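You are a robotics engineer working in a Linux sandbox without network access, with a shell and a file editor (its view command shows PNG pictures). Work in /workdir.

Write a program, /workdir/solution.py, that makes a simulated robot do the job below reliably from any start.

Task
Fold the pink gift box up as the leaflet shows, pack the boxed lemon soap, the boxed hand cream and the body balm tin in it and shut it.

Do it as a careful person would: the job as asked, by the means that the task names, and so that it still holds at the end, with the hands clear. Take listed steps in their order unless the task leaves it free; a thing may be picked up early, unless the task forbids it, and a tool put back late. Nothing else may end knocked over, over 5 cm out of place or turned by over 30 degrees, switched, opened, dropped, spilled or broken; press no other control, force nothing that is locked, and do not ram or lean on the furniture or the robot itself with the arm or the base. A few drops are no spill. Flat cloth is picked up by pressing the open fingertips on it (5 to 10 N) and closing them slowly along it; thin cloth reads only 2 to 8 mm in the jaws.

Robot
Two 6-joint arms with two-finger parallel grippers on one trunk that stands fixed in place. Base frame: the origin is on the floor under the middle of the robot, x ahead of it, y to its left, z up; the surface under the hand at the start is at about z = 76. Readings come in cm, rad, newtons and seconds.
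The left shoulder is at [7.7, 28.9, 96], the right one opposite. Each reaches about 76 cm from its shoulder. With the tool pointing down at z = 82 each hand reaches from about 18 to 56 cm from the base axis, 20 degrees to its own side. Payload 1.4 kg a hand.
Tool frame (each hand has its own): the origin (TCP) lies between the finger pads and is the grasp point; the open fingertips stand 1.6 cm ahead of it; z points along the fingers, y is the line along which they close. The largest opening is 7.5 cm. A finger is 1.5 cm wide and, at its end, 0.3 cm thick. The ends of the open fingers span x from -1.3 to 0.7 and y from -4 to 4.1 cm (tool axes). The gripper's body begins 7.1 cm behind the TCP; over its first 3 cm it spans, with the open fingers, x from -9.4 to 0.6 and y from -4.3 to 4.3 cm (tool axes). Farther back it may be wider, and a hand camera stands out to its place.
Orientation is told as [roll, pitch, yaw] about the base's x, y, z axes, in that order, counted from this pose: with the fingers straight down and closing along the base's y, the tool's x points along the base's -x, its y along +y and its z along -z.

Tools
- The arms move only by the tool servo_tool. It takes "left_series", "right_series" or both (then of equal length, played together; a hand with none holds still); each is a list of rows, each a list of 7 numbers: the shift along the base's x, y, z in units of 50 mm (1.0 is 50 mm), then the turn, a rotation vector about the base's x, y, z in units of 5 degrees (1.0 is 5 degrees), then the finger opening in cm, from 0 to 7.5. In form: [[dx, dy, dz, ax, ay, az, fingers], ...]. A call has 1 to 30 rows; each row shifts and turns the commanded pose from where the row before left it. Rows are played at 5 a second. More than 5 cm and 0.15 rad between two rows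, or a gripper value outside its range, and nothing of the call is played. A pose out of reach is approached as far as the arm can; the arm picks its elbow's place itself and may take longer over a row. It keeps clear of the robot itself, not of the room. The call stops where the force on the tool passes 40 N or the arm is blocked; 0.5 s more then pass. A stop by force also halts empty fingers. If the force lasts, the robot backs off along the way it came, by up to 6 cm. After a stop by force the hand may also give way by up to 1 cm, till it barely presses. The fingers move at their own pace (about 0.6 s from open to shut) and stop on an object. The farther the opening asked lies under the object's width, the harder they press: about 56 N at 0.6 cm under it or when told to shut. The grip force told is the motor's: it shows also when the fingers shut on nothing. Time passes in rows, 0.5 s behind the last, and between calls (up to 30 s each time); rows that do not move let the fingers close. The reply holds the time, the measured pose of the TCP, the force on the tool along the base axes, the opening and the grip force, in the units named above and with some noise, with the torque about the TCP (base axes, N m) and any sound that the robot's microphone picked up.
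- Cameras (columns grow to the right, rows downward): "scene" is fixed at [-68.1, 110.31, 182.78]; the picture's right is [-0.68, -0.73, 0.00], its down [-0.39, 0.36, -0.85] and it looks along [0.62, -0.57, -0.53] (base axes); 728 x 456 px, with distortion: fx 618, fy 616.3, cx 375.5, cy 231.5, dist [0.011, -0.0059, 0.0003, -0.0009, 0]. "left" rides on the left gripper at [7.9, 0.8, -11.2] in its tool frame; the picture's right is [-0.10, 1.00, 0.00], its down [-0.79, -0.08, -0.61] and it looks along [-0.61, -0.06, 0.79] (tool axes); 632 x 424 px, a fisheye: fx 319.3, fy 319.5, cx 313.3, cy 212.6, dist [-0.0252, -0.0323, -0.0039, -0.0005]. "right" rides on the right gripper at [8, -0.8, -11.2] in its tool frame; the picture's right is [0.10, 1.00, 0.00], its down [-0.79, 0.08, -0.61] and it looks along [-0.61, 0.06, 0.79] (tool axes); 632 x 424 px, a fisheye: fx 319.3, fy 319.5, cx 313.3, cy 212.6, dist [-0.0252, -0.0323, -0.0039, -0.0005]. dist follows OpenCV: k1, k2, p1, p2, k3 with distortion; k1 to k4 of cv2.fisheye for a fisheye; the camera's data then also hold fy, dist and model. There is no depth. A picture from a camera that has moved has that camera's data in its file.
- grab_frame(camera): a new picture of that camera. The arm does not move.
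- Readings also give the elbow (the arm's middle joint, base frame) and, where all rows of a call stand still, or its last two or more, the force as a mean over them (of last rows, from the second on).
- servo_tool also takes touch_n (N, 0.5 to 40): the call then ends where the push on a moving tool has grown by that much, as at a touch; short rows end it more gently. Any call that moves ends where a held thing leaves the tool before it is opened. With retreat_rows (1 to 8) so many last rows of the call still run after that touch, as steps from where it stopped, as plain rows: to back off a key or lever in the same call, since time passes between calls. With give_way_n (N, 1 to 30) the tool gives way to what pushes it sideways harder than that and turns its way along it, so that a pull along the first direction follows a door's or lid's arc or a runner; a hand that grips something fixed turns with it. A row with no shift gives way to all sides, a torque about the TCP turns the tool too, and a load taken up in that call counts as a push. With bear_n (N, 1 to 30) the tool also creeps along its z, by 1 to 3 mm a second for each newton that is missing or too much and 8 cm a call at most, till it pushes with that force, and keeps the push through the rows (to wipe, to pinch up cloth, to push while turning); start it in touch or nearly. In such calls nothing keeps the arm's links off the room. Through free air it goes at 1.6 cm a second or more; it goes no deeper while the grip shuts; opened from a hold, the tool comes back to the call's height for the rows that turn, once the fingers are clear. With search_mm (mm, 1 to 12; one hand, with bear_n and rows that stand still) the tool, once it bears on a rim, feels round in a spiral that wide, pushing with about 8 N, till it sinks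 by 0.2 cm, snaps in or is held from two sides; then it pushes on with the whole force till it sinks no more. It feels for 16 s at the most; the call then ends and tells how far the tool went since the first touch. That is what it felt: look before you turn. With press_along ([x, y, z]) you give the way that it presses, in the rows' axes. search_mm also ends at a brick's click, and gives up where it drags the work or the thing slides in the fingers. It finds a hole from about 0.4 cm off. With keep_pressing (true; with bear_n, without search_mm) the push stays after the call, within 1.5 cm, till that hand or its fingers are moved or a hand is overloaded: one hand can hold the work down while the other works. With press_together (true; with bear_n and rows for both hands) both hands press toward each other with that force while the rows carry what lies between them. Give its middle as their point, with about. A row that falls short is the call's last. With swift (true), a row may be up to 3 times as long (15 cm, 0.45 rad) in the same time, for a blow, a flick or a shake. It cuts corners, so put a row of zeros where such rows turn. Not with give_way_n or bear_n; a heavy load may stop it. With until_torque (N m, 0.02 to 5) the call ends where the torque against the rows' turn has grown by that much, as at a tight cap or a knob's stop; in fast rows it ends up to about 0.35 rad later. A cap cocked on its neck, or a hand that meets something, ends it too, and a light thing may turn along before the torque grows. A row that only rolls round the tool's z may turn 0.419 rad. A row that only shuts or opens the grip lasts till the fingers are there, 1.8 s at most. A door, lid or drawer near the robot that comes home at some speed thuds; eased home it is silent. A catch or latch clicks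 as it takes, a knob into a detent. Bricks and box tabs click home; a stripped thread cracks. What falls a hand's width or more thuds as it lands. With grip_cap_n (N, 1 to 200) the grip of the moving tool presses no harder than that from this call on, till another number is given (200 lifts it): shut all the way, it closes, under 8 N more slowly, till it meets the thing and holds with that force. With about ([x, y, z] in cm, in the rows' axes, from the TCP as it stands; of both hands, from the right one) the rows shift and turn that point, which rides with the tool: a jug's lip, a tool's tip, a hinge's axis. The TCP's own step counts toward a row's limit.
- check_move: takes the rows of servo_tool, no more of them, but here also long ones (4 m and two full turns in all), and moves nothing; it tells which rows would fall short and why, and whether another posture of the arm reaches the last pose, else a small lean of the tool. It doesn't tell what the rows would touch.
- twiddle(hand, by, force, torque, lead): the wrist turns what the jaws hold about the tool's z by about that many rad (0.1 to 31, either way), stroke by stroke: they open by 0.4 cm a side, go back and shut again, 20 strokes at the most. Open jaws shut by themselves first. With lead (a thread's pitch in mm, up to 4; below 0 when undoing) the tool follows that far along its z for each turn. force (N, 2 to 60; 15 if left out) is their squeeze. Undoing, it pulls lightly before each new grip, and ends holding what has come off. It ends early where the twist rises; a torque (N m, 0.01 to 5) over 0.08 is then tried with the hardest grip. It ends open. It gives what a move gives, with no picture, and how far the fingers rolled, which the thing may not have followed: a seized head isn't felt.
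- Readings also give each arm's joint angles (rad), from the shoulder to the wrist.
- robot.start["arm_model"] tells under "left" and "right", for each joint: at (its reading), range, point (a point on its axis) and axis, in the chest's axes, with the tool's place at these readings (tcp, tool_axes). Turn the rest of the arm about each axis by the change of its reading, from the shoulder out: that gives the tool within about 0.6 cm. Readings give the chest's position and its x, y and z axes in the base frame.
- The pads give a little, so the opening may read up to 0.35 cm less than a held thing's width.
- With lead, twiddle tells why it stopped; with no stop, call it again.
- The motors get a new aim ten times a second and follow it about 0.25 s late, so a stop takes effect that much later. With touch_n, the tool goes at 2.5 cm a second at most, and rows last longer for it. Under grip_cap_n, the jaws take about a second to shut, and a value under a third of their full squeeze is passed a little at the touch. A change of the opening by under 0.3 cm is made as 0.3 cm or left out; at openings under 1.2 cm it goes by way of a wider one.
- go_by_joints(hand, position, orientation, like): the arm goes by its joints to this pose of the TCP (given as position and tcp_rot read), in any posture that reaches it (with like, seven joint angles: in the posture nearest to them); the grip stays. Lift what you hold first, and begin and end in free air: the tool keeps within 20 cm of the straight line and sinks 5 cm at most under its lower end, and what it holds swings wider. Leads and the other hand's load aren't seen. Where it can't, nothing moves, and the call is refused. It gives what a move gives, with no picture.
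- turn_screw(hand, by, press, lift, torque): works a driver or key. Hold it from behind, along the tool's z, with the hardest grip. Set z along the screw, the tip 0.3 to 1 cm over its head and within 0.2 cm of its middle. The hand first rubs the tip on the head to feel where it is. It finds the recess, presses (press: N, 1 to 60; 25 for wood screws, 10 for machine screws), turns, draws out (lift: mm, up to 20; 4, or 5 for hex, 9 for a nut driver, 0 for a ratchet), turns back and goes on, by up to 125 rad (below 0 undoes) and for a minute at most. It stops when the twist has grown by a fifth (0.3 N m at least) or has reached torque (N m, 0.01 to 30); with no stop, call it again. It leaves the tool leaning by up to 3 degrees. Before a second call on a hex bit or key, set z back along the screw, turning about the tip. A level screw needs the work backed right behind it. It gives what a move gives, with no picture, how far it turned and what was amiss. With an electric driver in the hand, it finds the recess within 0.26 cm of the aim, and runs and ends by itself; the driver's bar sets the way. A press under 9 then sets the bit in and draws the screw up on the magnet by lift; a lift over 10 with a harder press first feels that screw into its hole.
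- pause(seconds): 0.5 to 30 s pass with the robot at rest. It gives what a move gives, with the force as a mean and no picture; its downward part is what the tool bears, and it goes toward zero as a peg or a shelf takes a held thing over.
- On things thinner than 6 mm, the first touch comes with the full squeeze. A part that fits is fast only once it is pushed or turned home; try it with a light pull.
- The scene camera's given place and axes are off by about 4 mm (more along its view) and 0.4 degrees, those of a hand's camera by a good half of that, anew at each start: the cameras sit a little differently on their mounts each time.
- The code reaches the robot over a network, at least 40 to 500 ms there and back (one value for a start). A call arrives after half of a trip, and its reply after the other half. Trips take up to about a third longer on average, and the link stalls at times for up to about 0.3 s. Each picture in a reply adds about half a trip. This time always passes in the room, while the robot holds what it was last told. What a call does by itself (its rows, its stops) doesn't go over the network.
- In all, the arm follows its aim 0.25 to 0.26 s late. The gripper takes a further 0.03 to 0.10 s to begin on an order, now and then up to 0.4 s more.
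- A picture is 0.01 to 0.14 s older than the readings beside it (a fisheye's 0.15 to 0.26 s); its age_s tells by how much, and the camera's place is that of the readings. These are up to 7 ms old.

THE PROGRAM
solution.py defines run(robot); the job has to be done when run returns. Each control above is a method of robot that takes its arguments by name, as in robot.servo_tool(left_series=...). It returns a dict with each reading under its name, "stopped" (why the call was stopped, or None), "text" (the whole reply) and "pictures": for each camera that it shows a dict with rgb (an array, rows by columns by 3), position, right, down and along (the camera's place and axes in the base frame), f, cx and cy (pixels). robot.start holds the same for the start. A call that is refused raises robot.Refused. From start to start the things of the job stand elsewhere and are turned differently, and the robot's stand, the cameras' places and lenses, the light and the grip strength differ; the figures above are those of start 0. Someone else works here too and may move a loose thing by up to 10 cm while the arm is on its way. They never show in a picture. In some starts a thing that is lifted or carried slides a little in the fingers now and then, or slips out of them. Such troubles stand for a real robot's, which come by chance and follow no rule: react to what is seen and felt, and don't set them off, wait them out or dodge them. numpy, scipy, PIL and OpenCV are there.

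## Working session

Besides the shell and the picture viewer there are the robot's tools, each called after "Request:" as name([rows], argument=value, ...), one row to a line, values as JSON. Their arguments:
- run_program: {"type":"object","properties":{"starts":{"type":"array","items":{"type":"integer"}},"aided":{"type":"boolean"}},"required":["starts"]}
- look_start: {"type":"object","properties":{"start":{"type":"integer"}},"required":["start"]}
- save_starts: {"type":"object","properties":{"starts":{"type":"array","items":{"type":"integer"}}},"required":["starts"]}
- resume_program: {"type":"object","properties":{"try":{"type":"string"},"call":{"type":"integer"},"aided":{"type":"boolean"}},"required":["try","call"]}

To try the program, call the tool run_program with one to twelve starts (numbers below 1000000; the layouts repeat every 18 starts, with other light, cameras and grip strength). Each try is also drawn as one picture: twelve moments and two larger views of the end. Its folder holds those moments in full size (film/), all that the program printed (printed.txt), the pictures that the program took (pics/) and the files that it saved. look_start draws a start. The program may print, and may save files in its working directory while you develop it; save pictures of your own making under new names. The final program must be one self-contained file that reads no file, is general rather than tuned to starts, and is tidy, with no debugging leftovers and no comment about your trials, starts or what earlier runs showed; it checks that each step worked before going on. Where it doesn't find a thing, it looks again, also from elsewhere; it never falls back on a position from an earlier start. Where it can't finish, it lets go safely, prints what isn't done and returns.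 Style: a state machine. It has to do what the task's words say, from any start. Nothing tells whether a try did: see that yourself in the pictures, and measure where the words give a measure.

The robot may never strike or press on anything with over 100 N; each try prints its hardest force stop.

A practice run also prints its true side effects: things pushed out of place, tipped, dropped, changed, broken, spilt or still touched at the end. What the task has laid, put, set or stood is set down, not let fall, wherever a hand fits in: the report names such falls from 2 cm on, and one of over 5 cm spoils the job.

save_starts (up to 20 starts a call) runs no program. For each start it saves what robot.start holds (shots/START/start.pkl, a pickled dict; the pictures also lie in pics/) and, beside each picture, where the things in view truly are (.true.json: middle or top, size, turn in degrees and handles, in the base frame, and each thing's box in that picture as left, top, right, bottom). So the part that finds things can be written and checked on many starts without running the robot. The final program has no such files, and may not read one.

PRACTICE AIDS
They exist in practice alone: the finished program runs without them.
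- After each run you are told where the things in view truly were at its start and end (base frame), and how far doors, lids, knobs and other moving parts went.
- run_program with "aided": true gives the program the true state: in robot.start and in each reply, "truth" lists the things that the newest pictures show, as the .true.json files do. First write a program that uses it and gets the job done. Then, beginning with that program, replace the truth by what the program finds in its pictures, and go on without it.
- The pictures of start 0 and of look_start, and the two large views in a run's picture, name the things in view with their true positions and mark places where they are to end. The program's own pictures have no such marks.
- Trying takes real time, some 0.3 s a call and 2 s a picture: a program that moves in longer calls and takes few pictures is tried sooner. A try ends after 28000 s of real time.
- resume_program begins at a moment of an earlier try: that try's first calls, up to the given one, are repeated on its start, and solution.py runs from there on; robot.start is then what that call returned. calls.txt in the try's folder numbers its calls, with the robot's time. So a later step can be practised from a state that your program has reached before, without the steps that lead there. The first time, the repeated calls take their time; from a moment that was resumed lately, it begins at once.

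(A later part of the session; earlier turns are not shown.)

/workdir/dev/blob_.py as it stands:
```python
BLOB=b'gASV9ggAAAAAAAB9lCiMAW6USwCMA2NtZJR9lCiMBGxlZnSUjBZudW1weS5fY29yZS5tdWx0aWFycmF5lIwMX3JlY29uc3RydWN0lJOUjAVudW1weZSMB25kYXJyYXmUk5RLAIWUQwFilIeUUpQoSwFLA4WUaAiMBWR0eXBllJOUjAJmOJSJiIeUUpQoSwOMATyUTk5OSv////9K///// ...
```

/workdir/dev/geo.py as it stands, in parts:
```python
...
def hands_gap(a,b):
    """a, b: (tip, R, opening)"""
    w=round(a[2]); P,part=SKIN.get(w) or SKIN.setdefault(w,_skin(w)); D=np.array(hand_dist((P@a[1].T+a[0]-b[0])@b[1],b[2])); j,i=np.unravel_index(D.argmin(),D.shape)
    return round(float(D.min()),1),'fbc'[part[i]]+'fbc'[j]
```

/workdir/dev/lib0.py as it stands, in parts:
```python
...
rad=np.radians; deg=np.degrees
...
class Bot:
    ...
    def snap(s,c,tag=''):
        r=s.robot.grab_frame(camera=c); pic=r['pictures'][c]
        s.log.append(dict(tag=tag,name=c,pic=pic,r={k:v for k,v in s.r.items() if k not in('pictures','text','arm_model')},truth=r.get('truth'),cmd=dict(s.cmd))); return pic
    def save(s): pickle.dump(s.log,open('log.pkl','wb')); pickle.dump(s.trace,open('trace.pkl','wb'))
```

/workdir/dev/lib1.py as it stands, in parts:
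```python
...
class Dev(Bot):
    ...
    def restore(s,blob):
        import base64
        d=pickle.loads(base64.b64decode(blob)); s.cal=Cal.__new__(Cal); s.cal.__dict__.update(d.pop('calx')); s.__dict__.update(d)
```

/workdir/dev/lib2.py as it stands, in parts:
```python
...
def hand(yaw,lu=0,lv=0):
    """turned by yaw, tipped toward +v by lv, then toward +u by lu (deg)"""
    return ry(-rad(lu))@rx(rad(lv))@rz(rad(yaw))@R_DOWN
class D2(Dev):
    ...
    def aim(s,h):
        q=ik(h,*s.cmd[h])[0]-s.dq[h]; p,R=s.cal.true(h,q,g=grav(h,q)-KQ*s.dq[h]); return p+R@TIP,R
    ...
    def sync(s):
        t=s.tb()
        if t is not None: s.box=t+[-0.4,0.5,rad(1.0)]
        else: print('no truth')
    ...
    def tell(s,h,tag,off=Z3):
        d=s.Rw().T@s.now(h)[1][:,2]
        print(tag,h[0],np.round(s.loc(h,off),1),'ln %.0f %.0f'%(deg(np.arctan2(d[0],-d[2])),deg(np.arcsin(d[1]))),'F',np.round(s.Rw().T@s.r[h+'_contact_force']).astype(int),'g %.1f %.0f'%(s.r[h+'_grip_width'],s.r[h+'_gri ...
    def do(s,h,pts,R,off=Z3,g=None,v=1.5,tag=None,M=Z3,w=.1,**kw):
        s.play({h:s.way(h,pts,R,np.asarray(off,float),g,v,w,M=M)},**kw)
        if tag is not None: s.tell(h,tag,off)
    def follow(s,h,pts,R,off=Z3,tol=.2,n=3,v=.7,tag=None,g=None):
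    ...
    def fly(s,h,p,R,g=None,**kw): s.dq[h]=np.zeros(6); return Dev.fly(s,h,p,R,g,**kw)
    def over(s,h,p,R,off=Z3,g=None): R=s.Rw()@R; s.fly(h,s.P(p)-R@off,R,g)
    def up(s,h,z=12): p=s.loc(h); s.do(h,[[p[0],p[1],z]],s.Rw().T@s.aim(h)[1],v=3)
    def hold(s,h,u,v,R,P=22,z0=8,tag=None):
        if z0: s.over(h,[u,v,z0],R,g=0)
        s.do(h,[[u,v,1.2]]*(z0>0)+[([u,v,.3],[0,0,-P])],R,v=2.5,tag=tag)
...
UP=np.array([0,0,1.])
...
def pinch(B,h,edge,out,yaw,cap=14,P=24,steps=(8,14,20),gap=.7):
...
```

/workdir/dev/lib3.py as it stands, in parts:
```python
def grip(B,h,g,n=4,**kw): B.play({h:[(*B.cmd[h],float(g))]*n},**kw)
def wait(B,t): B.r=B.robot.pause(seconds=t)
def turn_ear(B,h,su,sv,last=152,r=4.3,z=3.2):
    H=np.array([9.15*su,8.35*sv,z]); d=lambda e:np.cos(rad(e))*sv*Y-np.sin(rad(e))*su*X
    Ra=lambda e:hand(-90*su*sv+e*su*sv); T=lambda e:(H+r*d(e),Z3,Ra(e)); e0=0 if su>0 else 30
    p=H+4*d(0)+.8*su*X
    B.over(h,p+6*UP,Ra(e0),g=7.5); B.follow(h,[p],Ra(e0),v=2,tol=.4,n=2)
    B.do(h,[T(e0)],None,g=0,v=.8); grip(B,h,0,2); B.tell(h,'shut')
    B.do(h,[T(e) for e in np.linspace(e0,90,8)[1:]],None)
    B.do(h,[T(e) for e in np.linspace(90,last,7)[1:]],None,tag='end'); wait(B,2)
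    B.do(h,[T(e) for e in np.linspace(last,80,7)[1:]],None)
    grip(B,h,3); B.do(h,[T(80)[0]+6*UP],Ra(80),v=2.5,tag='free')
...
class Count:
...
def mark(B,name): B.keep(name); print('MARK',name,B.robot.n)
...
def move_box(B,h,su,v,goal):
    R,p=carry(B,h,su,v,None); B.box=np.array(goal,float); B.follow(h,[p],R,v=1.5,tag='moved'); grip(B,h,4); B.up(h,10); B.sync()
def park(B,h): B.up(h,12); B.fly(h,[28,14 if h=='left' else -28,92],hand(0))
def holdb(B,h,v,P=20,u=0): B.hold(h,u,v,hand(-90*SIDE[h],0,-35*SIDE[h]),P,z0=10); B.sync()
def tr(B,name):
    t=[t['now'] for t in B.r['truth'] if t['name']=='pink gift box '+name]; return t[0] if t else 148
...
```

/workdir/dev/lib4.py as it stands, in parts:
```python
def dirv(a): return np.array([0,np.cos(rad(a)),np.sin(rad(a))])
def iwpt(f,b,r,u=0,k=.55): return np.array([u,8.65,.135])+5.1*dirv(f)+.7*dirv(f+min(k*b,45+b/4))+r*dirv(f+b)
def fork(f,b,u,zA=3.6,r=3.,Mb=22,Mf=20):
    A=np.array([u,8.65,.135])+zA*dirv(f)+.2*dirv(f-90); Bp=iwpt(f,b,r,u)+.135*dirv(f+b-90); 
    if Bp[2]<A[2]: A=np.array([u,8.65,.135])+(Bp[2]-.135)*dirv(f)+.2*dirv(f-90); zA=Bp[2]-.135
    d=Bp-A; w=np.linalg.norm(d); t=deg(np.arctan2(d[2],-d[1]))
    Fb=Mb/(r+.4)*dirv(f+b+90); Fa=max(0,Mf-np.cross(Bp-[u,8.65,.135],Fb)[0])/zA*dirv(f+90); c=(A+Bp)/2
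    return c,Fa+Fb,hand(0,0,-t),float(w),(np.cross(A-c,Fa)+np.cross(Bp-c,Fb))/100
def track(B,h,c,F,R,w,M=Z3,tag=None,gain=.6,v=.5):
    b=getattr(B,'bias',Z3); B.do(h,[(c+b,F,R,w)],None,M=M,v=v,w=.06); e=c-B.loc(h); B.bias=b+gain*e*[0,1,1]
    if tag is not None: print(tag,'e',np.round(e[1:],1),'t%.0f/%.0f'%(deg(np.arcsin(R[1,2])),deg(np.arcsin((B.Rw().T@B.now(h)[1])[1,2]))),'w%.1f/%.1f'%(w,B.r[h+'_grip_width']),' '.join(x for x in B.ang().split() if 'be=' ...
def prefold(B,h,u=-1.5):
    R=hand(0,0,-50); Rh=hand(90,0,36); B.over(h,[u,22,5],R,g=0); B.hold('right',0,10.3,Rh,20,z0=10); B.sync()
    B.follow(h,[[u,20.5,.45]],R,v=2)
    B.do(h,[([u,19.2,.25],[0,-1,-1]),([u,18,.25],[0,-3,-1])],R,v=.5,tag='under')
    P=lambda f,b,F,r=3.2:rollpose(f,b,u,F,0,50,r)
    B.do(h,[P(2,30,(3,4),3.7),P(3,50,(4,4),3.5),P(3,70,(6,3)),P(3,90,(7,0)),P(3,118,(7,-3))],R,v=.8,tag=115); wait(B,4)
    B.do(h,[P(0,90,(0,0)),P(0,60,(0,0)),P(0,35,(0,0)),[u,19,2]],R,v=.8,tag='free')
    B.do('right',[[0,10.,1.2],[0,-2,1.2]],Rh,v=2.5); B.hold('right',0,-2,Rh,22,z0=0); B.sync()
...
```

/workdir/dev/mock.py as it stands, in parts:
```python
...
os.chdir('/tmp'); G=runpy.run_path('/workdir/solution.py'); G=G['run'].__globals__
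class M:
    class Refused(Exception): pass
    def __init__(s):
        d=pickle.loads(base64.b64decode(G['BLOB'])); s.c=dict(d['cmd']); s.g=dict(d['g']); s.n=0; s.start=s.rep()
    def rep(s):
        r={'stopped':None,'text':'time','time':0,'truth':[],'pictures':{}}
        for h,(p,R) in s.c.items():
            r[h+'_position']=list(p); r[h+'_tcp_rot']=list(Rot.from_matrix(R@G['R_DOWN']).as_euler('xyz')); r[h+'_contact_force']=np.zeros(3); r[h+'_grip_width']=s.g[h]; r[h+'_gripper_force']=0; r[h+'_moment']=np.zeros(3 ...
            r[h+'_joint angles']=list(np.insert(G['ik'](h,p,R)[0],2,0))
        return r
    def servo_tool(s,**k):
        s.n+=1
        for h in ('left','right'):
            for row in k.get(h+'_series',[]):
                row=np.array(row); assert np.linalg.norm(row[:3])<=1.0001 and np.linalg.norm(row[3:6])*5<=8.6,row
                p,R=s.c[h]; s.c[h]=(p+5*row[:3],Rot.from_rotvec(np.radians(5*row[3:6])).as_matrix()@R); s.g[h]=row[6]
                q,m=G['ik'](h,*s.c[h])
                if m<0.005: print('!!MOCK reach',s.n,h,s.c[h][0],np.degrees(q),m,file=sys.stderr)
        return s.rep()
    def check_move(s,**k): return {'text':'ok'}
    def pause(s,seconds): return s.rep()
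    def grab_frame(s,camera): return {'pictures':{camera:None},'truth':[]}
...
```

View /tmp/a.png

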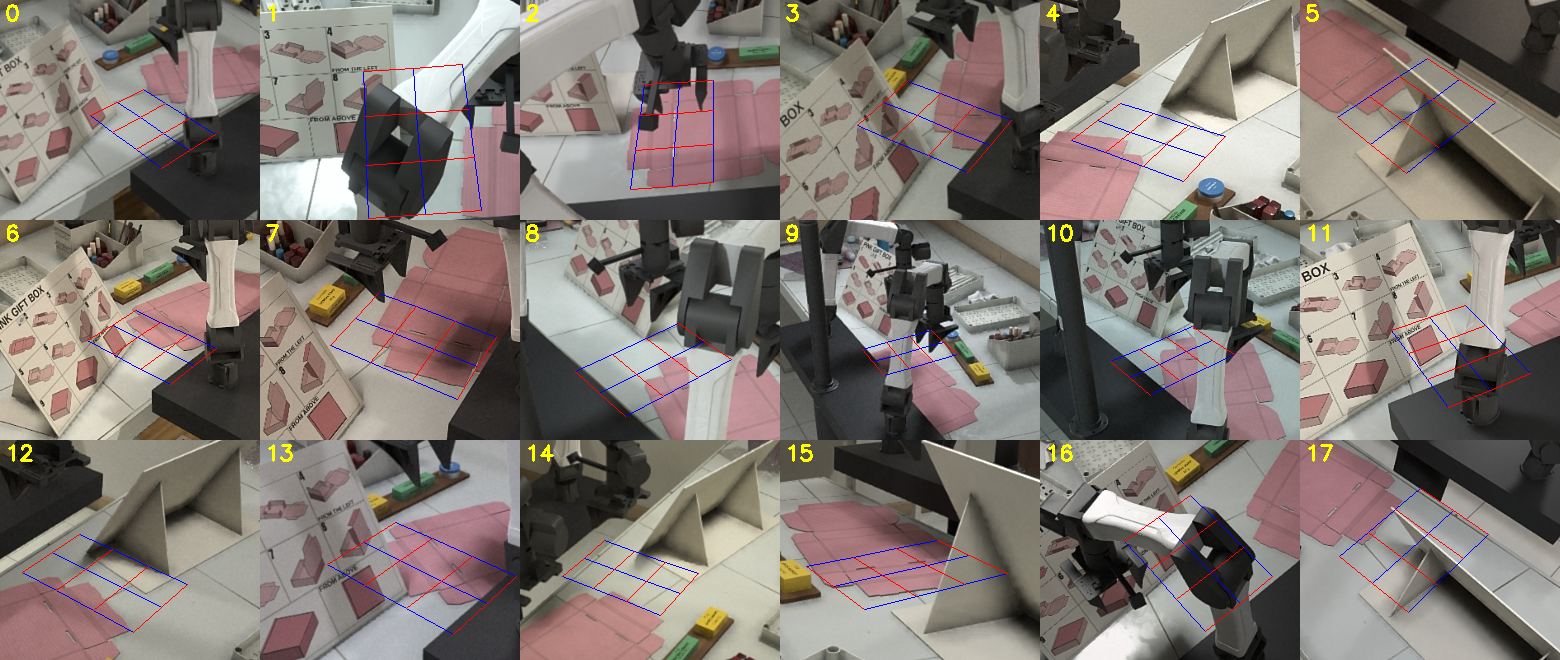

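```bash
cd /workdir/dev
python3 - <<'E'
s=open('lib4.py').read()
s=s[:s.index('def prefold')]
s+='''def prefold(B,h,u=-3):
    L=lambda t:hand(0,0,-t); R=L(32); Rh=hand(0,0,20); B.hold('right',-2,12.5,Rh,16,z0=10); B.sync(); B.over(h,[u,21,5],R,g=0)
    B.follow(h,[[u,20.4,.45]],R,v=2)
    B.do(h,[([u,19.6,.25],[0,0,-1]),([u,18.8,.25],[0,-3,0])],R,v=.5,tag='under')
    E=lambda b:(iwpt(0,b,4.93,u)-1.3*dirv(58),4.3*dirv(b+90)-2*dirv(b))
    T=lambda b,t,F=6:(iwpt(0,b,3.6,u)+.35*dirv(b-90),F*dirv(b+90),L(t))
    B.do(h,[E(25),E(40),E(52)],R,v=.7,tag=52); B.do(h,[T(70,35),T(90,42),T(110,46)],R,v=.8,tag=110); B.follow(h,[T(110,46)[0]],L(46),n=1,tag='f'); wait(B,4)
    B.do(h,[T(b,t,0) for b,t in ((90,42),(65,35),(45,32))],R,v=1,tag='free')
    B.up('right',9); holdb(B,'right',-2)
def approach(B,h,u,w=7.5):
    R=hand(0,0,-45); A=np.array([0,w/2,0])*np.sign(R[1,1]); Q=lambda f,r,F:([u,8.65+r*np.cos(rad(f))+.2*np.sin(rad(f)),max(.25,.13+r*np.sin(rad(f))-.2*np.cos(rad(f)))],F*dirv(f+90))
    B.do(h,[[u,18,1.5]],hand(0,0,-36),g=0); B.do(h,[([u,17.5,1.5],Z3,hand(0,0,-36),w)],R,A); B.follow(h,[[u,15.8,.5]],R,A,v=1.5)
    B.do(h,[([u,14.4,.25],[0,-4,-1])],R,A,v=.7,tag='in')
    B.do(h,[(Q(8,5.5,0)[0],[0,-5,4]),(Q(20,5.2,0)[0],[0,-5,4])],R,A,v=.4,tag=20)
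    R=hand(0,0,-54); B.do(h,[Q(35,4.6,5),Q(50,4.2,5),Q(70,3.8,5.5)],R,A,v=.6,tag='70')
    for f in (80,86,88): B.follow(h,[Q(f,3.6,0)[0]],R,A,n=0,tag='f%d'%f)
'''
open('lib4.py','w').write(s)
s=open('lib3.py').read().replace("wait(B,2)","wait(B,4)"); open('lib3.py','w').write(s)
s=open('mock.py').read()
s=s.replace("        return s.rep()\n    def check_move","""        B=sys._getframe(1).f_locals.get('s')
        try:
            g=hands_gap(*[(*B.aim(h),B.g[h]) for h in ('left','right')])
            if g[0]<.6: print('!!MOCK hands',s.n,g,file=sys.stderr)
        except AttributeError: pass
        return s.rep()
    def check_move""").replace("class M:","rv=G['rv']; rad=G['rad']; cv2=G['cv2']; exec(open('/workdir/dev/geo.py').read())\nclass M:")
open('mock.py','w').write(s)
E
cat > e24.py <<'E'
def run(robot):
    B=D2(Count(robot,209)); B.restore(BLOB); park(B,'right'); move_box(B,'left',-1,2,[31.6,-14.5,np.pi]); park(B,'left'); holdb(B,'right',-11)
    for su in (-1,1): turn_ear(B,'left',su,1,151,4.5,3.4); B.sync()
    park(B,'left'); park(B,'right'); holdb(B,'left',12,15)
    for su in (-1,1): turn_ear(B,'right',su,-1,148,4.5,3.4); B.sync()
    park(B,'right'); park(B,'left'); B.sync(); mark(B,'s2'); h='left'; u=-2.5
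    pinch(B,h,np.array([u,19.38,0]),Y,0,cap=11,steps=(13,25))
    pinch(B,h,np.array([u,19.3,0]),Y,0,cap=11,steps=(13,25)); B.fly(h,[28,10,90],hand(0)); mark(B,'s3')
    prefold(B,h); mark(B,'s4'); u=-2
    b0=tr(B,'wall top')+tr(B,'inner wall'); b0=60 if b0>200 else b0
    approach(B,h,u); mark(B,'s5')
    track(B,h,*fork(86,max(b0,55),u,Mb=0),'land')
    for b in (70,80,90,100,110,120,132,144,156,168):
        track(B,h,*fork(86,b,u,r=np.interp(b,[120,168],[3,2.8]),Mb=22*np.clip((b-b0)/45,0,1)),b)
    B.snap('right')
    B.do(h,[([u,8.35,2.4],[0,-3,-4],hand(0),0.)],None,v=.4,w=.06); grip(B,h,0,2); B.tell(h,'shut'); print(B.r['text'][-200:]); B.snap('right'); B.snap(h); mark(B,'s6'); B.save()
E
sed -i "s/B.fly(h,\[28,14 if h=='left' else -28,92\],hand(0))/B.fly(h,[27,10 if h=='left' else -34,92],hand(0))/" lib3.py
python3 blob.py 39 s1; ./mk.sh lib0.py lib1.py lib2.py lib3.py lib4.py blob_.py e24.py && python3 mock.py 2>&1 | cut -c1-150 | head -20
```

```text
built
REACH left [21.65 -2.15 85.4 ] [ 58.73  18.09 108.3   51.02  90.26 118.7 ] -0.012698518720311469
Traceback (most recent call last):
  File "/workdir/dev/mock.py", line 34, in <module>
    try: G['run'](m)
         ~~~~~~~~^^^
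  File "/workdir/solution.py", line 431, in run
    for su in (-1,1): turn_ear(B,'left',su,1,151,4.5,3.4); B.sync()
                      ~~~~~~~~^^^^^^^^^^^^^^^^^^^^^^^^^^^
  File "/workdir/solution.py", line 354, in turn_ear
    B.over(h,p+6*UP,Ra(e0),g=7.5); B.follow(h,[p],Ra(e0),v=2,tol=.4,n=2)
    ~~~~~~^^^^^^^^^^^^^^^^^^^^^^^
  File "/workdir/solution.py", line 299, in over
    def over(s,h,p,R,off=Z3,g=None): R=s.Rw()@R; s.fly(h,s.P(p)-R@off,R,g)
                                                 ~~~~~^^^^^^^^^^^^^^^^^^^^
  File "/workdir/solution.py", line 298, in fly
    def fly(s,h,p,R,g=None,**kw): s.dq[h]=np.zeros(6); return Dev.fly(s,h,p,R,g,**kw)
                                                              ~~~~~~~^^^^^^^^^^^^^^^^
  File "/workdir/solution.py", line 219, in fly
    def fly(s,h,p,R,g=None,**kw): return s.play({h:s.flight(h,p,R,g)},**kw)
                                                   ~~~~~~~~^^^^^^^^^
```

```bash
cd /workdir/dev; sed -i "s/e0=0 if su>0 else 30/e0=0 if su>0 else 36/" lib3.py; ./mk.sh lib0.py lib1.py lib2.py lib3.py lib4.py blob_.py e24.py && python3 mock.py 2>&1 | cut -c1-150 | head -20
```

```text
built
REACH left [np.float64(4.706500721414805), np.float64(9.14332858899358), 12] [47.13 62.16 27.83 87.18 90.27 37.1 ] -0.019011658071744986
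mock ok 109 calls
```

```bash
cd /workdir/dev; sed -i "s/def park(B,h): B.up(h,12)/def park(B,h): B.up(h,9.5)/" lib3.py; ./mk.sh lib0.py lib1.py lib2.py lib3.py lib4.py blob_.py e24.py && python3 mock.py 2>&1 | cut -c1-150 | head -20
```

```text
built
mock ok 109 calls
```

Request:
resume_program(try="039_start5", call=209, aided=true)

```text
start 5: the program ran to its end; ended at 480 s after 16 calls; force stops 0; side effects: gb box back is still touched; picture: runs/041_start5/film.png
truly, at the start (base frame, cm): pink gift box middle [35.7, -5.3, 76.1], turned -178.0 degrees; boxed lemon soap middle [58.9, 0.0, 78.3], turned -98.0 degrees; pink gift box inside top [35.7, -5.4, 76.3], turned -178.0 degrees; boxed hand cream middle [56.5, -13.8, 78.3], turned -98.0 degrees; body balm tin middle [54.4, -26.2, 78.2], turned -100.0 degrees; pink gift box right front ear middle [23.5, 5.5, 76.1], turned to -0.0 degrees (shut 90.0, open 0.0); pink gift box back wall middle [36.2, -16.5, 76.1], turned to -0.0 degrees (shut 90.0, open 0.0); pink gift box lid middle [36.6, -27.2, 76.1], turned to 0.0 degrees (shut 90.0, open 0.0); pink gift box front wall middle [35.2, 6.0, 76.1], turned to -0.0 degrees (shut 90.0, open 0.0); pink gift box wall top middle [35.1, 8.8, 76.1], turned to -0.0 degrees (shut 90.0, open 0.0); pink gift box right side middle [24.0, -5.8, 76.1], turned to 0.0 degrees (shut 90.0, open 0.0); pink gift box right lid wing middle [26.0, -28.0, 76.1], turned to 0.0 degrees (shut 90.0, open 0.0); pink gift box right back ear middle [24.5, -16.9, 76.1], turned to 0.0 degrees (shut 90.0, open 0.0); pink gift box inner wall middle [35.0, 11.7, 76.1], turned to -0.0 degrees (shut 90.0, open 0.0); pink gift box left lid wing middle [47.3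, -27.0, 76.1], turned to 0.0 degrees (shut 90.0, open 0.0); pink gift box left back ear middle [47.9, -15.9, 76.1], turned to 0.0 degrees (shut 90.0, open 0.0)
truly, at the end (base frame, cm): pink gift box middle [32.1, -15.1, 76.1], turned 180.0 degrees; boxed lemon soap middle [58.9, 0.0, 78.3], turned -98.0 degrees; pink gift box inside top [32.1, -15.2, 76.3], turned 180.0 degrees; boxed hand cream middle [56.5, -13.8, 78.3], turned -98.0 degrees; body balm tin middle [54.4, -26.2, 78.2], turned -100.0 degrees; pink gift box back wall middle [32.0, -26.3, 76.1], turned to -0.0 degrees (shut 90.0, open 0.0); pink gift box right front ear middle [22.3, -3.8, 78.6], turned to -10.1 degrees (shut 90.0, open 0.0); pink gift box right back ear middle [22.2, -26.1, 78.6], turned to -10.1 degrees (shut 90.0, open 0.0); pink gift box lid middle [32.0, -37.0, 76.2], turned to 0.3 degrees (shut 90.0, open 0.0); pink gift box left back ear middle [41.6, -26.3, 78.7], turned to -2.3 degrees (shut 90.0, open 0.0); pink gift box wall top middle [32.2, -1.0, 76.2], turned to -0.0 degrees (shut 90.0, open 0.0); pink gift box front wall middle [32.2, -3.8, 76.2], turned to 0.0 degrees (shut 90.0, open 0.0); pink gift box inner wall middle [32.2, 1.9, 76.2], turned to -0.0 degrees (shut 90.0, open 0.0); pink gift box right side middle [22.8, -15.0, 78.7], turned to 85.1 degrees (shut 90.0, open 0.0); pink gift box right lid wing middle [21.3, -37.3, 76.2], turned to 0.1 degrees (shut 90.0, open 0.0); pink gift box left lid wing middle [42.6, -37.4, 76.2], turned to 0.1 degrees (shut 90.0, open 0.0)
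truly, parts that move: pink gift box right front ear turns from 90 (shut) to 0 (open) degrees: -0 at the start, -25.3 to 0.3 on the way, -10.1 at the end; pink gift box back wall turns from 90 (shut) to 0 (open) degrees: -0 at the start, -0.1 to 0.3 on the way, -0 at the end; pink gift box lid turns from 90 (shut) to 0 (open) degrees: 0 at the start, -0.3 to 0.3 on the way, 0.3 at the end; pink gift box front wall turns from 90 (shut) to 0 (open) degrees: -0 at the start, -0 to 0.1 on the way, 0 at the end; pink gift box wall top turns from 90 (shut) to 0 (open) degrees: -0 at the start, -0 to -0 on the way, -0 at the end; pink gift box right side turns from 90 (shut) to 0 (open) degrees: 0 at the start, 0 to 145.4 on the way, 85.1 at the end; pink gift box right lid wing turns from 90 (shut) to 0 (open) degrees: 0 at the start, 0 to 0.1 on the way, 0.1 at the end; pink gift box right back ear turns from 90 (shut) to 0 (open) degrees: 0 at the start, -25.3 to 0 on the way, -10.1 at the end
pinched l [-9.1  2.1  2.7] ln -0 0 F [1 0 1] g 0.2 57 Fs=84 Nbe=-10 Nfe=-10 Ns=90 |33.5,-10.5,179,t0
moved2 l [-9.1  2.   2.9] ln 0 0 F [-2  4  0] g 0.2 57 Ffe=-2 Fs=84 Nbe=-10 Nfe=-10 Ns=89 |32.1,-15.1,180,t0
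TEXT left hand out of reach, approached as far as the arm can: row 3 (row 3: the arm would meet the robot's body; short by 0.8 cm and 0.0 rad)
STOP None
```

```bash
cd /workdir/dev; sed -i "s/\[31.6,-14.5,np.pi\]/[33.1,-14.5,np.pi]/; s/prefold(B,h); mark(B,'s4'); u=-2/prefold(B,h,-4); mark(B,'s4'); u=-2.5/" e24.py; ./mk.sh lib0.py lib1.py lib2.py lib3.py lib4.py blob_.py e24.py && python3 mock.py 2>&1 | cut -c1-150 | head -20
```

```text
built
REACH left [43.05 -2.15 85.4 ] [ 45.54  72.25  14.13  90.72  90.31 -44.48] -0.04742111880272892
Traceback (most recent call last):
  File "/workdir/dev/mock.py", line 34, in <module>
    try: G['run'](m)
         ~~~~~~~~^^^
  File "/workdir/solution.py", line 431, in run
    for su in (-1,1): turn_ear(B,'left',su,1,151,4.5,3.4); B.sync()
                      ~~~~~~~~^^^^^^^^^^^^^^^^^^^^^^^^^^^
  File "/workdir/solution.py", line 354, in turn_ear
    B.over(h,p+6*UP,Ra(e0),g=7.5); B.follow(h,[p],Ra(e0),v=2,tol=.4,n=2)
    ~~~~~~^^^^^^^^^^^^^^^^^^^^^^^
  File "/workdir/solution.py", line 299, in over
    def over(s,h,p,R,off=Z3,g=None): R=s.Rw()@R; s.fly(h,s.P(p)-R@off,R,g)
                                                 ~~~~~^^^^^^^^^^^^^^^^^^^^
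  File "/workdir/solution.py", line 298, in fly
    def fly(s,h,p,R,g=None,**kw): s.dq[h]=np.zeros(6); return Dev.fly(s,h,p,R,g,**kw)
                                                              ~~~~~~~^^^^^^^^^^^^^^^^
  File "/workdir/solution.py", line 219, in fly
    def fly(s,h,p,R,g=None,**kw): return s.play({h:s.flight(h,p,R,g)},**kw)
                                                   ~~~~~~~~^^^^^^^^^
```

```bash
cd /workdir/dev; python3 - <<'E'
s=open('e24.py').read()
s=s.replace("park(B,'right'); move_box(B,'left',-1,2,[33.1,-14.5,np.pi]); park(B,'left'); holdb(B,'right',-11)","pass")
s=s.replace("park(B,'right'); park(B,'left'); B.sync(); mark(B,'s2')","park(B,'right'); park(B,'left'); B.sync(); move_box(B,'left',-1,2,[31.6,-15,np.pi]); mark(B,'s2')")
open('e24.py','w').write(s)
E
sed -i "s/e0=0 if su>0 else 36/e0=0 if su>0 else 32/" lib3.py; ./mk.sh lib0.py lib1.py lib2.py lib3.py lib4.py blob_.py e24.py && python3 mock.py 2>&1 | cut -c1-150 | head -20
```

```text
built
mock ok 103 calls
```

Request:
resume_program(try="039_start5", call=209, aided=true)

```text
start 5: the program ran to its end; ended at 723 s after 126 calls; force stops 0; side effects: gb box is still touched; picture: runs/042_start5/film.png
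truly, at the start (base frame, cm): pink gift box middle [35.7, -5.3, 76.1], turned -178.0 degrees; boxed lemon soap middle [58.9, 0.0, 78.3], turned -98.0 degrees; pink gift box inside top [35.7, -5.4, 76.3], turned -178.0 degrees; boxed hand cream middle [56.5, -13.8, 78.3], turned -98.0 degrees; body balm tin middle [54.4, -26.2, 78.2], turned -100.0 degrees; pink gift box right front ear middle [23.5, 5.5, 76.1], turned to -0.0 degrees (shut 90.0, open 0.0); pink gift box back wall middle [36.2, -16.5, 76.1], turned to -0.0 degrees (shut 90.0, open 0.0); pink gift box lid middle [36.6, -27.2, 76.1], turned to 0.0 degrees (shut 90.0, open 0.0); pink gift box front wall middle [35.2, 6.0, 76.1], turned to -0.0 degrees (shut 90.0, open 0.0); pink gift box wall top middle [35.1, 8.8, 76.1], turned to -0.0 degrees (shut 90.0, open 0.0); pink gift box right side middle [24.0, -5.8, 76.1], turned to 0.0 degrees (shut 90.0, open 0.0); pink gift box right lid wing middle [26.0, -28.0, 76.1], turned to 0.0 degrees (shut 90.0, open 0.0); pink gift box right back ear middle [24.5, -16.9, 76.1], turned to 0.0 degrees (shut 90.0, open 0.0); pink gift box inner wall middle [35.0, 11.7, 76.1], turned to -0.0 degrees (shut 90.0, open 0.0); pink gift box left lid wing middle [47.3, -27.0, 76.1], turned to 0.0 degrees (shut 90.0, open 0.0); pink gift box left back ear middle [47.9, -15.9, 76.1], turned to 0.0 degrees (shut 90.0, open 0.0)
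truly, at the end (base frame, cm): pink gift box middle [31.7, -16.2, 76.1], turned -177.0 degrees; boxed lemon soap middle [58.9, 0.0, 78.3], turned -98.0 degrees; pink gift box inside top [31.7, -16.4, 76.3], turned -177.0 degrees; boxed hand cream middle [56.5, -13.8, 78.3], turned -98.0 degrees; body balm tin middle [54.4, -26.2, 78.2], turned -100.0 degrees; pink gift box front wall middle [31.1, -5.0, 76.2], turned to 2.0 degrees (shut 90.0, open 0.0); pink gift box right front ear middle [24.6, -8.0, 79.1], turned to 84.6 degrees (shut 90.0, open 0.0); pink gift box wall top middle [30.9, -2.2, 76.4], turned to 15.5 degrees (shut 90.0, open 0.0); pink gift box inner wall middle [30.8, -0.5, 78.7], turned to 39.7 degrees (shut 90.0, open 0.0); pink gift box left front ear middle [37.7, -7.4, 79.0], turned to 86.6 degrees (shut 90.0, open 0.0); pink gift box back wall middle [32.3, -27.5, 76.1], turned to 0.2 degrees (shut 90.0, open 0.0); pink gift box right back ear middle [25.5, -25.4, 79.1], turned to 80.8 degrees (shut 90.0, open 0.0); pink gift box left back ear middle [38.7, -24.7, 78.9], turned to 79.8 degrees (shut 90.0, open 0.0); pink gift box right side middle [22.2, -16.8, 78.7], turned to 81.8 degrees (shut 90.0, open 0.0); pink gift box left side middle [41.1, -15.7, 78.7], turned to 84.8 degrees (shut 90.0, open 0.0); pink gift box lid middle [32.9, -38.1, 76.2], turned to -0.2 degrees (shut 90.0, open 0.0)
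truly, parts that move: pink gift box right front ear turns from 90 (shut) to 0 (open) degrees: -0 at the start, -10.1 to 150.8 on the way, 84.6 at the end; pink gift box back wall turns from 90 (shut) to 0 (open) degrees: -0 at the start, -1.4 to 0.7 on the way, 0.2 at the end; pink gift box lid turns from 90 (shut) to 0 (open) degrees: 0 at the start, -0.4 to 0.3 on the way, -0.2 at the end; pink gift box front wall turns from 90 (shut) to 0 (open) degrees: -0 at the start, -0.2 to 15.4 on the way, 2 at the end; pink gift box wall top turns from 90 (shut) to 0 (open) degrees: -0 at the start, -0 to 26.7 on the way, 15.5 at the end; pink gift box right side turns from 90 (shut) to 0 (open) degrees: 0 at the start, 0 to 90.8 on the way, 81.8 at the end; pink gift box right lid wing turns from 90 (shut) to 0 (open) degrees: 0 at the start, 0 to 0.2 on the way, 0.2 at the end; pink gift box right back ear turns from 90 (shut) to 0 (open) degrees: 0 at the start, -10.1 to 147.1 on the way, 80.8 at the end
iw=79 wt=27 |32.1,-14.8,180,t0
f1 l [-4.1 13.1  4.2] ln -0 -46 F [0 2 1] g 0.0 40 Fbe=80 Ffe=87 Fs=85 Nbe=81 Nfe=81 Ns=86 iw=79 wt=24 |32.1,-14.8,180,t0
free l [-4.1 17.3  2.5] ln -1 -32 F [0 0 0] g 0.0 41 Fbe=80 Ffe=87 Fs=85 Nbe=81 Nfe=81 Ns=86 iw=44 wt=11 |32.1,-14.8,180,t0
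MARK s4 307
in l [-2.  14.3  0.5] ln 0 -46 F [-1  3  1] g 7.5 1 Fbe=80 Ffe=87 Fs=85 Nbe=81 Nfe=83 Ns=82 iw=46 wt=11 |31.7,-15.1,-179,t0
20 l [-1.9 14.   1.6] ln -1 -45 F [ 1  8 -2] g 7.5 1 Fbe=80 Ffe=87 Fs=85 Nbe=81 Nfe=83 Ns=82 fw=12 iw=46 wt=12 |31.7,-15.1,-179,t0
70 l [-2.3 13.4  1.9] ln 1 -49 F [-1 19  3] g 7.5 1 Fbe=80 Ffe=87 Fs=85 Nbe=81 Nfe=83 Ns=82 fw=15 iw=55 wt=18 |31.7,-15.4,-178,t0
f800 l [-2.4  4.4  8.1] ln -4 -64 F [-1  0  1] g 7.5 0 Fbe=80 Ffe=87 Fs=85 Nbe=81 Nfe=85 Ns=82 fw=2 iw=46 wt=18 |31.7,-16.3,-177,t0
f860 l [-2.4  8.2  4.8] ln -0 -57 F [0 0 0] g 7.5 0 Fbe=80 Ffe=87 Fs=85 Nbe=81 Nfe=85 Ns=82 fw=2 iw=46 wt=18 |31.7,-16.3,-177,t0
f880 l [-2.7  9.2  3.6] ln -1 -54 F [-1  1  3] g 7.5 0 Fbe=80 Ffe=87 Fs=85 Nbe=81 Nfe=85 Ns=82 fw=2 iw=44 wt=17 |31.7,-16.3,-177,t0
MARK s5 319
land e [ 1.7 -2.4] t-57/-62 w4.9/4.9 Ffe=87 Fs=85 Nfe=85 Ns=82 fw=2 iw=44 wt=17 |31.7,-16.3,-177,t0
70 e [-0.6  0.9] t-47/-49 w4.7/4.6 Ffe=87 Fs=85 Nfe=85 Ns=82 fw=1 iw=43 wt=17 |31.7,-16.3,-177,t0
80 e [-1.2  1.9] t-40/-39 w4.5/4.6 Ffe=87 Fs=85 Nfe=85 Ns=82 fw=2 iw=40 wt=16 |31.7,-16.3,-177,t0
90 e [-1.7  1.7] t-33/-29 w4.3/4.3 Ffe=87 Fs=85 Nfe=85 Ns=82 fw=2 iw=40 wt=16 |31.7,-16.3,-177,t0
100 e [-1.7  1.4] t-26/-20 w4.0/4.0 Ffe=87 Fs=85 Nfe=85 Ns=82 fw=2 iw=40 wt=16 |31.7,-16.3,-177,t0
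110 e [0.2 0.1] t-18/-14 w3.8/4.0 Ffe=87 Fs=85 Nfe=85 Ns=82 fw=2 iw=40 wt=16 |31.7,-16.3,-177,t0
120 e [ 1.  -0.5] t-11/-9 w3.5/3.7 Ffe=87 Fs=85 Nfe=85 Ns=82 fw=2 iw=40 wt=16 |31.7,-16.3,-177,t0
132 e [ 1.6 -0.7] t-1/-2 w3.2/3.1 Ffe=87 Fs=85 Nfe=85 Ns=82 fw=2 iw=40 wt=16 |31.7,-16.3,-177,t0
144 e [ 2.  -0.1] t-0/-3 w2.7/2.8 Ffe=87 Fs=85 Nfe=85 Ns=82 fw=2 iw=40 wt=16 |31.7,-16.3,-177,t0
156 e [ 2.5 -0.8] t-1/-7 w2.2/2.2 Ffe=87 Fs=85 Nfe=85 Ns=82 fw=2 iw=40 wt=16 |31.7,-16.3,-177,t0
168 e [ 2.7 -1.3] t-1/-11 w1.6/1.6 Ffe=87 Fs=85 Nfe=85 Ns=82 fw=2 iw=40 wt=16 |31.7,-16.2,-177,t0
shut l [-1.8  6.6  1.9] ln 1 -4 F [-2  2  0] g 0.0 42 Fbe=80 Ffe=87 Fs=85 Nbe=81 Nfe=85 Ns=82 fw=2 iw=40 wt=16 |31.7,-16.2,-177,t0
 [15.7, -27.8, 121.21]
left joints allow a turn about the tool's z of: [0.873, -1.047]
chest position: [-0.03, 0.01, 96.0]
chest axes: [[1.0, 0.0, 0.0003], [0.0, 1.0, -0.0001], [-0.0003, 0.0001, 1.0]]
MARK s6 335
```

```bash
cd /workdir/dev; grep -n -E "MARK|TEXT" ../runs/042_start5/printed.txt | cut -c1-120; grep -A9 "MARK s2" ../runs/042_start5/printed.txt | cut -c1-140| tail -3;  python3 - <<'E'
s=open('lib4.py').read()
s=s[:s.index('def prefold')]
s+='''def prefold(B,h,u=-3,w=3.5):
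    R=hand(0,0,-35); A=np.array([0,w/2,0])*np.sign(R[1,1]); holdb(B,'right',-2); B.over(h,[u,21,5],R,A,w)
    B.follow(h,[[u,20.4,.45]],R,A,v=2)
    B.do(h,[([u,19.6,.25],[0,0,-1]),([u,18.6,.25],[0,-3,0])],R,A,v=.5,tag='under')
    E=lambda f,d:(iwpt(f,14,4.93,u)-d*dirv(55),2.2*dirv(f+97)-1.5*dirv(f+7))
    B.do(h,[E(10,1.3),E(22,1.6),E(34,2.1),E(42,2.4)],R,A,v=.7,tag='raised')
    T=lambda f,b,F=Z3:(iwpt(f,b,2.5,u),F,hand(0,0,f+b-90),0.)
    B.do(h,[T(42,14,2*dirv(140))],R,v=.3); grip(B,h,0,2); B.tell(h,'pinched'); M=np.array([.22,0,0])
    B.do(h,[T(55,18),T(66,22)],None,M=M,tag='66'); wait(B,3)
    B.do(h,[T(50,42),T(30,72,-2*UP),T(10,102,-6*UP)],None,M=M,tag='102'); wait(B,4)
    B.do(h,[T(20,82),T(33,58)],None); grip(B,h,5); B.do(h,[iwpt(33,58,7.5,u)],hand(0,0,-10),tag='free')
def approach(B,h,u,f0=30,w=7.5):
    R=hand(0,0,-48); A=np.array([0,w/2,0])*np.sign(R[1,1]); Q=lambda f,r,F=0:(np.array([u,8.65,.135])+r*dirv(f)+.2*dirv(f-90),F*dirv(f+90))
    B.do(h,[([u,17,9],Z3,hand(0,0,-25),w),([u,16.5,4],Z3,hand(0,0,-42),w)],R,A,v=2); B.follow(h,[Q(f0-12,6.2)[0]],R,A,v=1.5,n=1)
    B.do(h,[Q(f0-10,4.4)],R,A,v=.7,tag='in')
    R=hand(0,0,-54); B.do(h,[Q(f0+10,4.2,2.5),Q(55,4,4.5),Q(70,3.8,5.5)],R,A,v=.6,tag='70')
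    for f in (80,86,88): B.follow(h,[Q(f,3.6)[0]],R,A,n=0,tag='f%d'%f)
'''
open('lib4.py','w').write(s)
E
grep -n MARK ../runs/042_start5/printed.txt
```

```text
15:MARK s2 268
25:MARK s3 291
31:MARK s4 307
38:MARK s5 319
55:MARK s6 335
25 l [-2.4 13.4  0.5] ln -1 25 F [-2  1 23] g 5.3 7 Ffe=87 Fs=85 Nbe=81 Nfe=81 Ns=86 iw=24 wt=15 |32.1,-14.8,180,t0
REACH left [-2.21 12.33  6.37] [ 53.63  53.84  57.78  86.42 104.83  57.23] -0.0021293362037932972
off l [-1.9 12.9  5.4] ln -1 26 F [ 0 -1 -2] g 7.5 0 Ffe=87 Fs=85 Nbe=81 Nfe=81 Ns=86 iw=8 wt=3 |32.1,-14.8,180,t0
15:MARK s2 268
25:MARK s3 291
31:MARK s4 307
38:MARK s5 319
55:MARK s6 335
```

```bash
cd /workdir/dev; sed -n 1,14p ../runs/042_start5/printed.txt | cut -c1-130 | grep -E "free|end"; cat > e25.py <<'E'
def run(robot):
    B=D2(Count(robot,291)); B.restore(BLOB); h='left'
    prefold(B,h,-3); mark(B,'s4'); u=-2.5
    b0=tr(B,'wall top')+tr(B,'inner wall'); b0=60 if b0>200 else b0; f0=tr(B,'front wall'); f0=32 if f0>100 else f0
    B.sync(); approach(B,h,u,f0); mark(B,'s5')
    if tr(B,'front wall')<70: return
    track(B,h,*fork(86,max(b0,55),u,Mb=0),'land')
    for b in (70,80,90,100,110,120,132,144,156,168):
        track(B,h,*fork(86,b,u,r=np.interp(b,[120,168],[3,2.8]),Mb=22*np.clip((b-b0)/45,0,1)),b)
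    B.snap('right')
    B.do(h,[([u,8.35,2.4],[0,-3,-4],hand(0),0.)],None,v=.4,w=.06); grip(B,h,0,2); B.tell(h,'shut'); B.snap('right'); B.snap(h); mark(B,'s6'); B.save()
E
python3 blob.py 42 s3; ./mk.sh lib0.py lib1.py lib2.py lib3.py lib4.py blob_.py e25.py && python3 mock.py 2>&1 | cut -c1-150 | head -20
```

```text
end l [-7.   3.6  3.4] ln 0 -2 F [-1 -2 -3] g 0.2 57 Fbe=-2 Nbe=-10 Nfe=151 Ns=88 |33.2,-10.2,-180,t0
free l [-4.8  9.5  8.6] ln -1 1 F [ 0  0 -1] g 3.0 0 Fbe=-2 Nbe=-10 Nfe=81 Ns=85 |33.2,-10.2,-180,t0
end l [6.9 4.2 2.8] ln 0 -0 F [-1 -2  0] g 0.2 56 Fbe=-2 Ffe=149 Fs=90 Nbe=-10 Nfe=81 |33.2,-10.2,-180,t0
free l [4.5 9.4 8.3] ln -1 1 F [-1 -1 -1] g 3.0 0 Fbe=-2 Ffe=80 Fs=85 Nbe=-10 Nfe=81 |33.2,-10.2,-180,t0
end r [-6.9 -5.3  3.6] ln -1 -2 F [ 3 -2  2] g 0.2 57 Fbe=-2 Ffe=80 Fs=85 Nbe=147 Nfe=81 Ns=90 wt=1 |33.3,-10.2,-179,t1
free r [-5.2 -9.3  9. ] ln -1 -0 F [ 0  0 -1] g 3.0 0 Fbe=-2 Ffe=80 Fs=85 Nbe=81 Nfe=81 Ns=86 wt=1 |33.3,-10.2,-179,t0
end r [ 6.8 -5.   3.1] ln 0 -1 F [ 2 -1  0] g 0.2 57 Fbe=146 Ffe=80 Fs=90 Nbe=81 Nfe=81 Ns=86 bw=-1 wt=1 |33.3,-10.3,-179,t1
free r [ 4.4 -9.5  8.9] ln -1 -1 F [ 1  1 -1] g 3.0 0 Fbe=80 Ffe=80 Fs=85 Nbe=81 Nfe=81 Ns=86 wt=1 |33.3,-10.3,-179,t0
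built
mock ok 33 calls
```

Request:
resume_program(try="042_start5", call=291, aided=true)

```text
start 5: the program ran to its end; ended at 722 s after 42 calls; force stops 0; side effects: gb box is still touched; gb box front is still touched; gb box inner is still touched; picture: runs/043_start5/film.png
truly, at the start (base frame, cm): pink gift box middle [35.7, -5.3, 76.1], turned -178.0 degrees; boxed lemon soap middle [58.9, 0.0, 78.3], turned -98.0 degrees; pink gift box inside top [35.7, -5.4, 76.3], turned -178.0 degrees; boxed hand cream middle [56.5, -13.8, 78.3], turned -98.0 degrees; body balm tin middle [54.4, -26.2, 78.2], turned -100.0 degrees; pink gift box right front ear middle [23.5, 5.5, 76.1], turned to -0.0 degrees (shut 90.0, open 0.0); pink gift box back wall middle [36.2, -16.5, 76.1], turned to -0.0 degrees (shut 90.0, open 0.0); pink gift box lid middle [36.6, -27.2, 76.1], turned to 0.0 degrees (shut 90.0, open 0.0); pink gift box front wall middle [35.2, 6.0, 76.1], turned to -0.0 degrees (shut 90.0, open 0.0); pink gift box wall top middle [35.1, 8.8, 76.1], turned to -0.0 degrees (shut 90.0, open 0.0); pink gift box right side middle [24.0, -5.8, 76.1], turned to 0.0 degrees (shut 90.0, open 0.0); pink gift box right lid wing middle [26.0, -28.0, 76.1], turned to 0.0 degrees (shut 90.0, open 0.0); pink gift box right back ear middle [24.5, -16.9, 76.1], turned to 0.0 degrees (shut 90.0, open 0.0); pink gift box inner wall middle [35.0, 11.7, 76.1], turned to -0.0 degrees (shut 90.0, open 0.0); pink gift box left lid wing middle [47.3, -27.0, 76.1], turned to 0.0 degrees (shut 90.0, open 0.0); pink gift box left back ear middle [47.9, -15.9, 76.1], turned to 0.0 degrees (shut 90.0, open 0.0)
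truly, at the end (base frame, cm): pink gift box middle [32.1, -14.8, 76.1], turned 180.0 degrees; boxed lemon soap middle [58.9, 0.0, 78.3], turned -98.0 degrees; pink gift box inside top [32.1, -15.0, 76.3], turned 180.0 degrees; boxed hand cream middle [56.5, -13.8, 78.3], turned -98.0 degrees; body balm tin middle [54.4, -26.2, 78.2], turned -100.0 degrees; pink gift box wall top middle [32.2, -6.5, 81.5], turned to 54.8 degrees (shut 90.0, open 0.0); pink gift box inner wall middle [32.2, -6.8, 79.1], turned to 123.3 degrees (shut 90.0, open 0.0); pink gift box front wall middle [32.2, -6.2, 78.7], turned to 90.6 degrees (shut 90.0, open 0.0); pink gift box right front ear middle [25.8, -6.4, 78.8], turned to 90.0 degrees (shut 90.0, open 0.0); pink gift box right back ear middle [25.7, -23.5, 78.8], turned to 80.8 degrees (shut 90.0, open 0.0); pink gift box back wall middle [32.1, -26.0, 76.2], turned to 0.2 degrees (shut 90.0, open 0.0); pink gift box left front ear middle [38.5, -6.5, 78.8], turned to 90.0 degrees (shut 90.0, open 0.0); pink gift box left back ear middle [38.5, -23.6, 78.8], turned to 79.8 degrees (shut 90.0, open 0.0); pink gift box right side middle [22.9, -14.8, 78.7], turned to 88.0 degrees (shut 90.0, open 0.0); pink gift box left side middle [41.4, -14.8, 78.7], turned to 88.0 degrees (shut 90.0, open 0.0); pink gift box lid middle [32.1, -36.7, 76.2], turned to -0.2 degrees (shut 90.0, open 0.0)
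truly, parts that move: pink gift box right front ear turns from 90 (shut) to 0 (open) degrees: -0 at the start, -10.1 to 150.8 on the way, 90 at the end; pink gift box back wall turns from 90 (shut) to 0 (open) degrees: -0 at the start, -1.4 to 0.7 on the way, 0.2 at the end; pink gift box lid turns from 90 (shut) to 0 (open) degrees: 0 at the start, -0.4 to 0.3 on the way, -0.2 at the end; pink gift box front wall turns from 90 (shut) to 0 (open) degrees: -0 at the start, -0.2 to 90.6 on the way, 90.6 at the end; pink gift box wall top turns from 90 (shut) to 0 (open) degrees: -0 at the start, -0 to 54.8 on the way, 54.8 at the end; pink gift box right side turns from 90 (shut) to 0 (open) degrees: 0 at the start, 0 to 90.8 on the way, 88 at the end; pink gift box right lid wing turns from 90 (shut) to 0 (open) degrees: 0 at the start, 0 to 0.2 on the way, 0.2 at the end; pink gift box right back ear turns from 90 (shut) to 0 (open) degrees: 0 at the start, -10.1 to 147.1 on the way, 80.8 at the end
 4 0] g 3.5 2 Fbe=80 Ffe=87 Fs=85 Nbe=81 Nfe=81 Ns=86 fw=24 iw=21 wt=14 |32.1,-14.8,180,t0
pinched l [-2.5 14.3  6. ] ln -0 -34 F [1 1 0] g 0.2 56 Fbe=80 Ffe=87 Fs=85 Nbe=81 Nfe=81 Ns=86 fw=38 iw=12 wt=6 |32.1,-14.8,180,t0
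66 l [-2.7 11.7  7.8] ln -0 -1 F [-3  3 -1] g 0.2 57 Fbe=80 Ffe=87 Fs=85 Nbe=81 Nfe=83 Ns=84 fw=54 iw=22 wt=14 |32.1,-14.8,180,t0
102 l [-2.6 13.1  3.3] ln 0 22 F [-2  3  3] g 0.2 57 Fbe=80 Ffe=87 Fs=85 Nbe=81 Nfe=83 Ns=84 fw=2 iw=96 wt=14 |32.1,-14.8,180,t0
free l [-2.9 13.3 10.3] ln -0 -9 F [ 2 -3  0] g 5.0 0 Fbe=80 Ffe=87 Fs=85 Nbe=81 Nfe=83 Ns=84 fw=16 iw=55 wt=5 |32.1,-14.8,180,t0
MARK s4 309
in l [-2.3 13.2  0.5] ln -1 -48 F [-1  2  1] g 7.5 0 Fbe=80 Ffe=87 Fs=85 Nbe=81 Nfe=83 Ns=84 fw=16 iw=55 wt=5 |32.1,-14.8,180,t0
70 l [-2.2  9.9  3.7] ln -1 -55 F [ 0  4 -2] g 7.5 2 Fbe=80 Ffe=87 Fs=85 Nbe=81 Nfe=85 Ns=83 fw=66 iw=55 wt=5 |32.1,-14.8,180,t0
f800 l [-2.2  9.1  4. ] ln 1 -55 F [ 2  3 -4] g 7.5 2 Fbe=80 Ffe=88 Fs=85 Nbe=81 Nfe=87 Ns=83 fw=77 iw=55 wt=5 |32.1,-14.8,180,t0
f860 l [-2.2  8.9  4.1] ln 1 -55 F [0 4 0] g 7.5 1 Fbe=80 Ffe=88 Fs=85 Nbe=81 Nfe=88 Ns=83 fw=81 iw=55 wt=5 |32.1,-14.8,180,t0
f880 l [-2.3  8.8  4.1] ln 0 -54 F [ 0  4 -1] g 7.5 1 Fbe=80 Ffe=88 Fs=85 Nbe=81 Nfe=88 Ns=83 fw=81 iw=55 wt=5 |32.1,-14.8,180,t0
MARK s5 317
land e [ 0.9 -1.3] t-54/-56 w4.8/4.9 Ffe=92 Fs=85 Nfe=92 Ns=83 fw=91 iw=55 wt=4 |32.1,-14.8,180,t0
70 e [ 0.3 -0.3] t-47/-50 w4.7/4.6 Ffe=89 Fs=85 Nfe=88 Ns=83 fw=83 iw=64 wt=6 |32.1,-14.8,180,t0
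80 e [-0.2  0.3] t-40/-43 w4.5/4.6 Ffe=88 Fs=85 Nfe=88 Ns=83 fw=78 iw=85 wt=9 |32.1,-14.8,180,t0
90 e [-0.4  0.4] t-33/-35 w4.3/4.3 Ffe=88 Fs=85 Nfe=89 Ns=83 fw=78 iw=97 wt=11 |32.1,-14.8,180,t0
100 e [-0.   0.1] t-26/-28 w4.0/4.0 Ffe=88 Fs=85 Nfe=93 Ns=84 fw=81 iw=98 wt=11 |32.1,-14.8,180,t0
110 e [-0.   0.4] t-18/-20 w3.8/3.8 Ffe=89 Fs=86 Nfe=89 Ns=86 fw=84 iw=111 wt=12 |32.1,-14.8,180,t0
120 e [0.3 0.4] t-11/-13 w3.5/3.5 Ffe=89 Fs=87 Nfe=89 Ns=87 fw=86 iw=116 wt=12 |32.1,-14.8,180,t0
132 e [0.5 0.2] t-1/-4 w3.2/3.0 Ffe=89 Fs=88 Nfe=89 Ns=88 fw=88 iw=123 wt=12 |32.1,-14.8,180,t0
144 e [ 0.5 -0.3] t-0/-4 w2.7/2.5 Ffe=90 Fs=88 Nfe=90 Ns=88 fw=89 iw=129 wt=12 |32.1,-14.8,180,t0
156 e [ 0.8 -0.5] t-1/-5 w2.2/2.3 Ffe=90 Fs=87 Nfe=90 Ns=87 fw=90 iw=131 wt=13 |32.1,-14.8,180,t0
168 e [ 0.8 -0.7] t-1/-6 w1.6/1.8 Ffe=90 Fs=87 Nfe=90 Ns=87 fw=90 iw=129 wt=25 |32.1,-14.8,180,t0
shut l [-2.1  7.8  3.2] ln 0 -2 F [0 2 7] g 0.8 57 Fbe=80 Ffe=90 Fs=88 Nbe=81 Nfe=90 Ns=88 fw=91 iw=124 wt=54 |32.1,-14.8,180,t0
MARK s6 333
```

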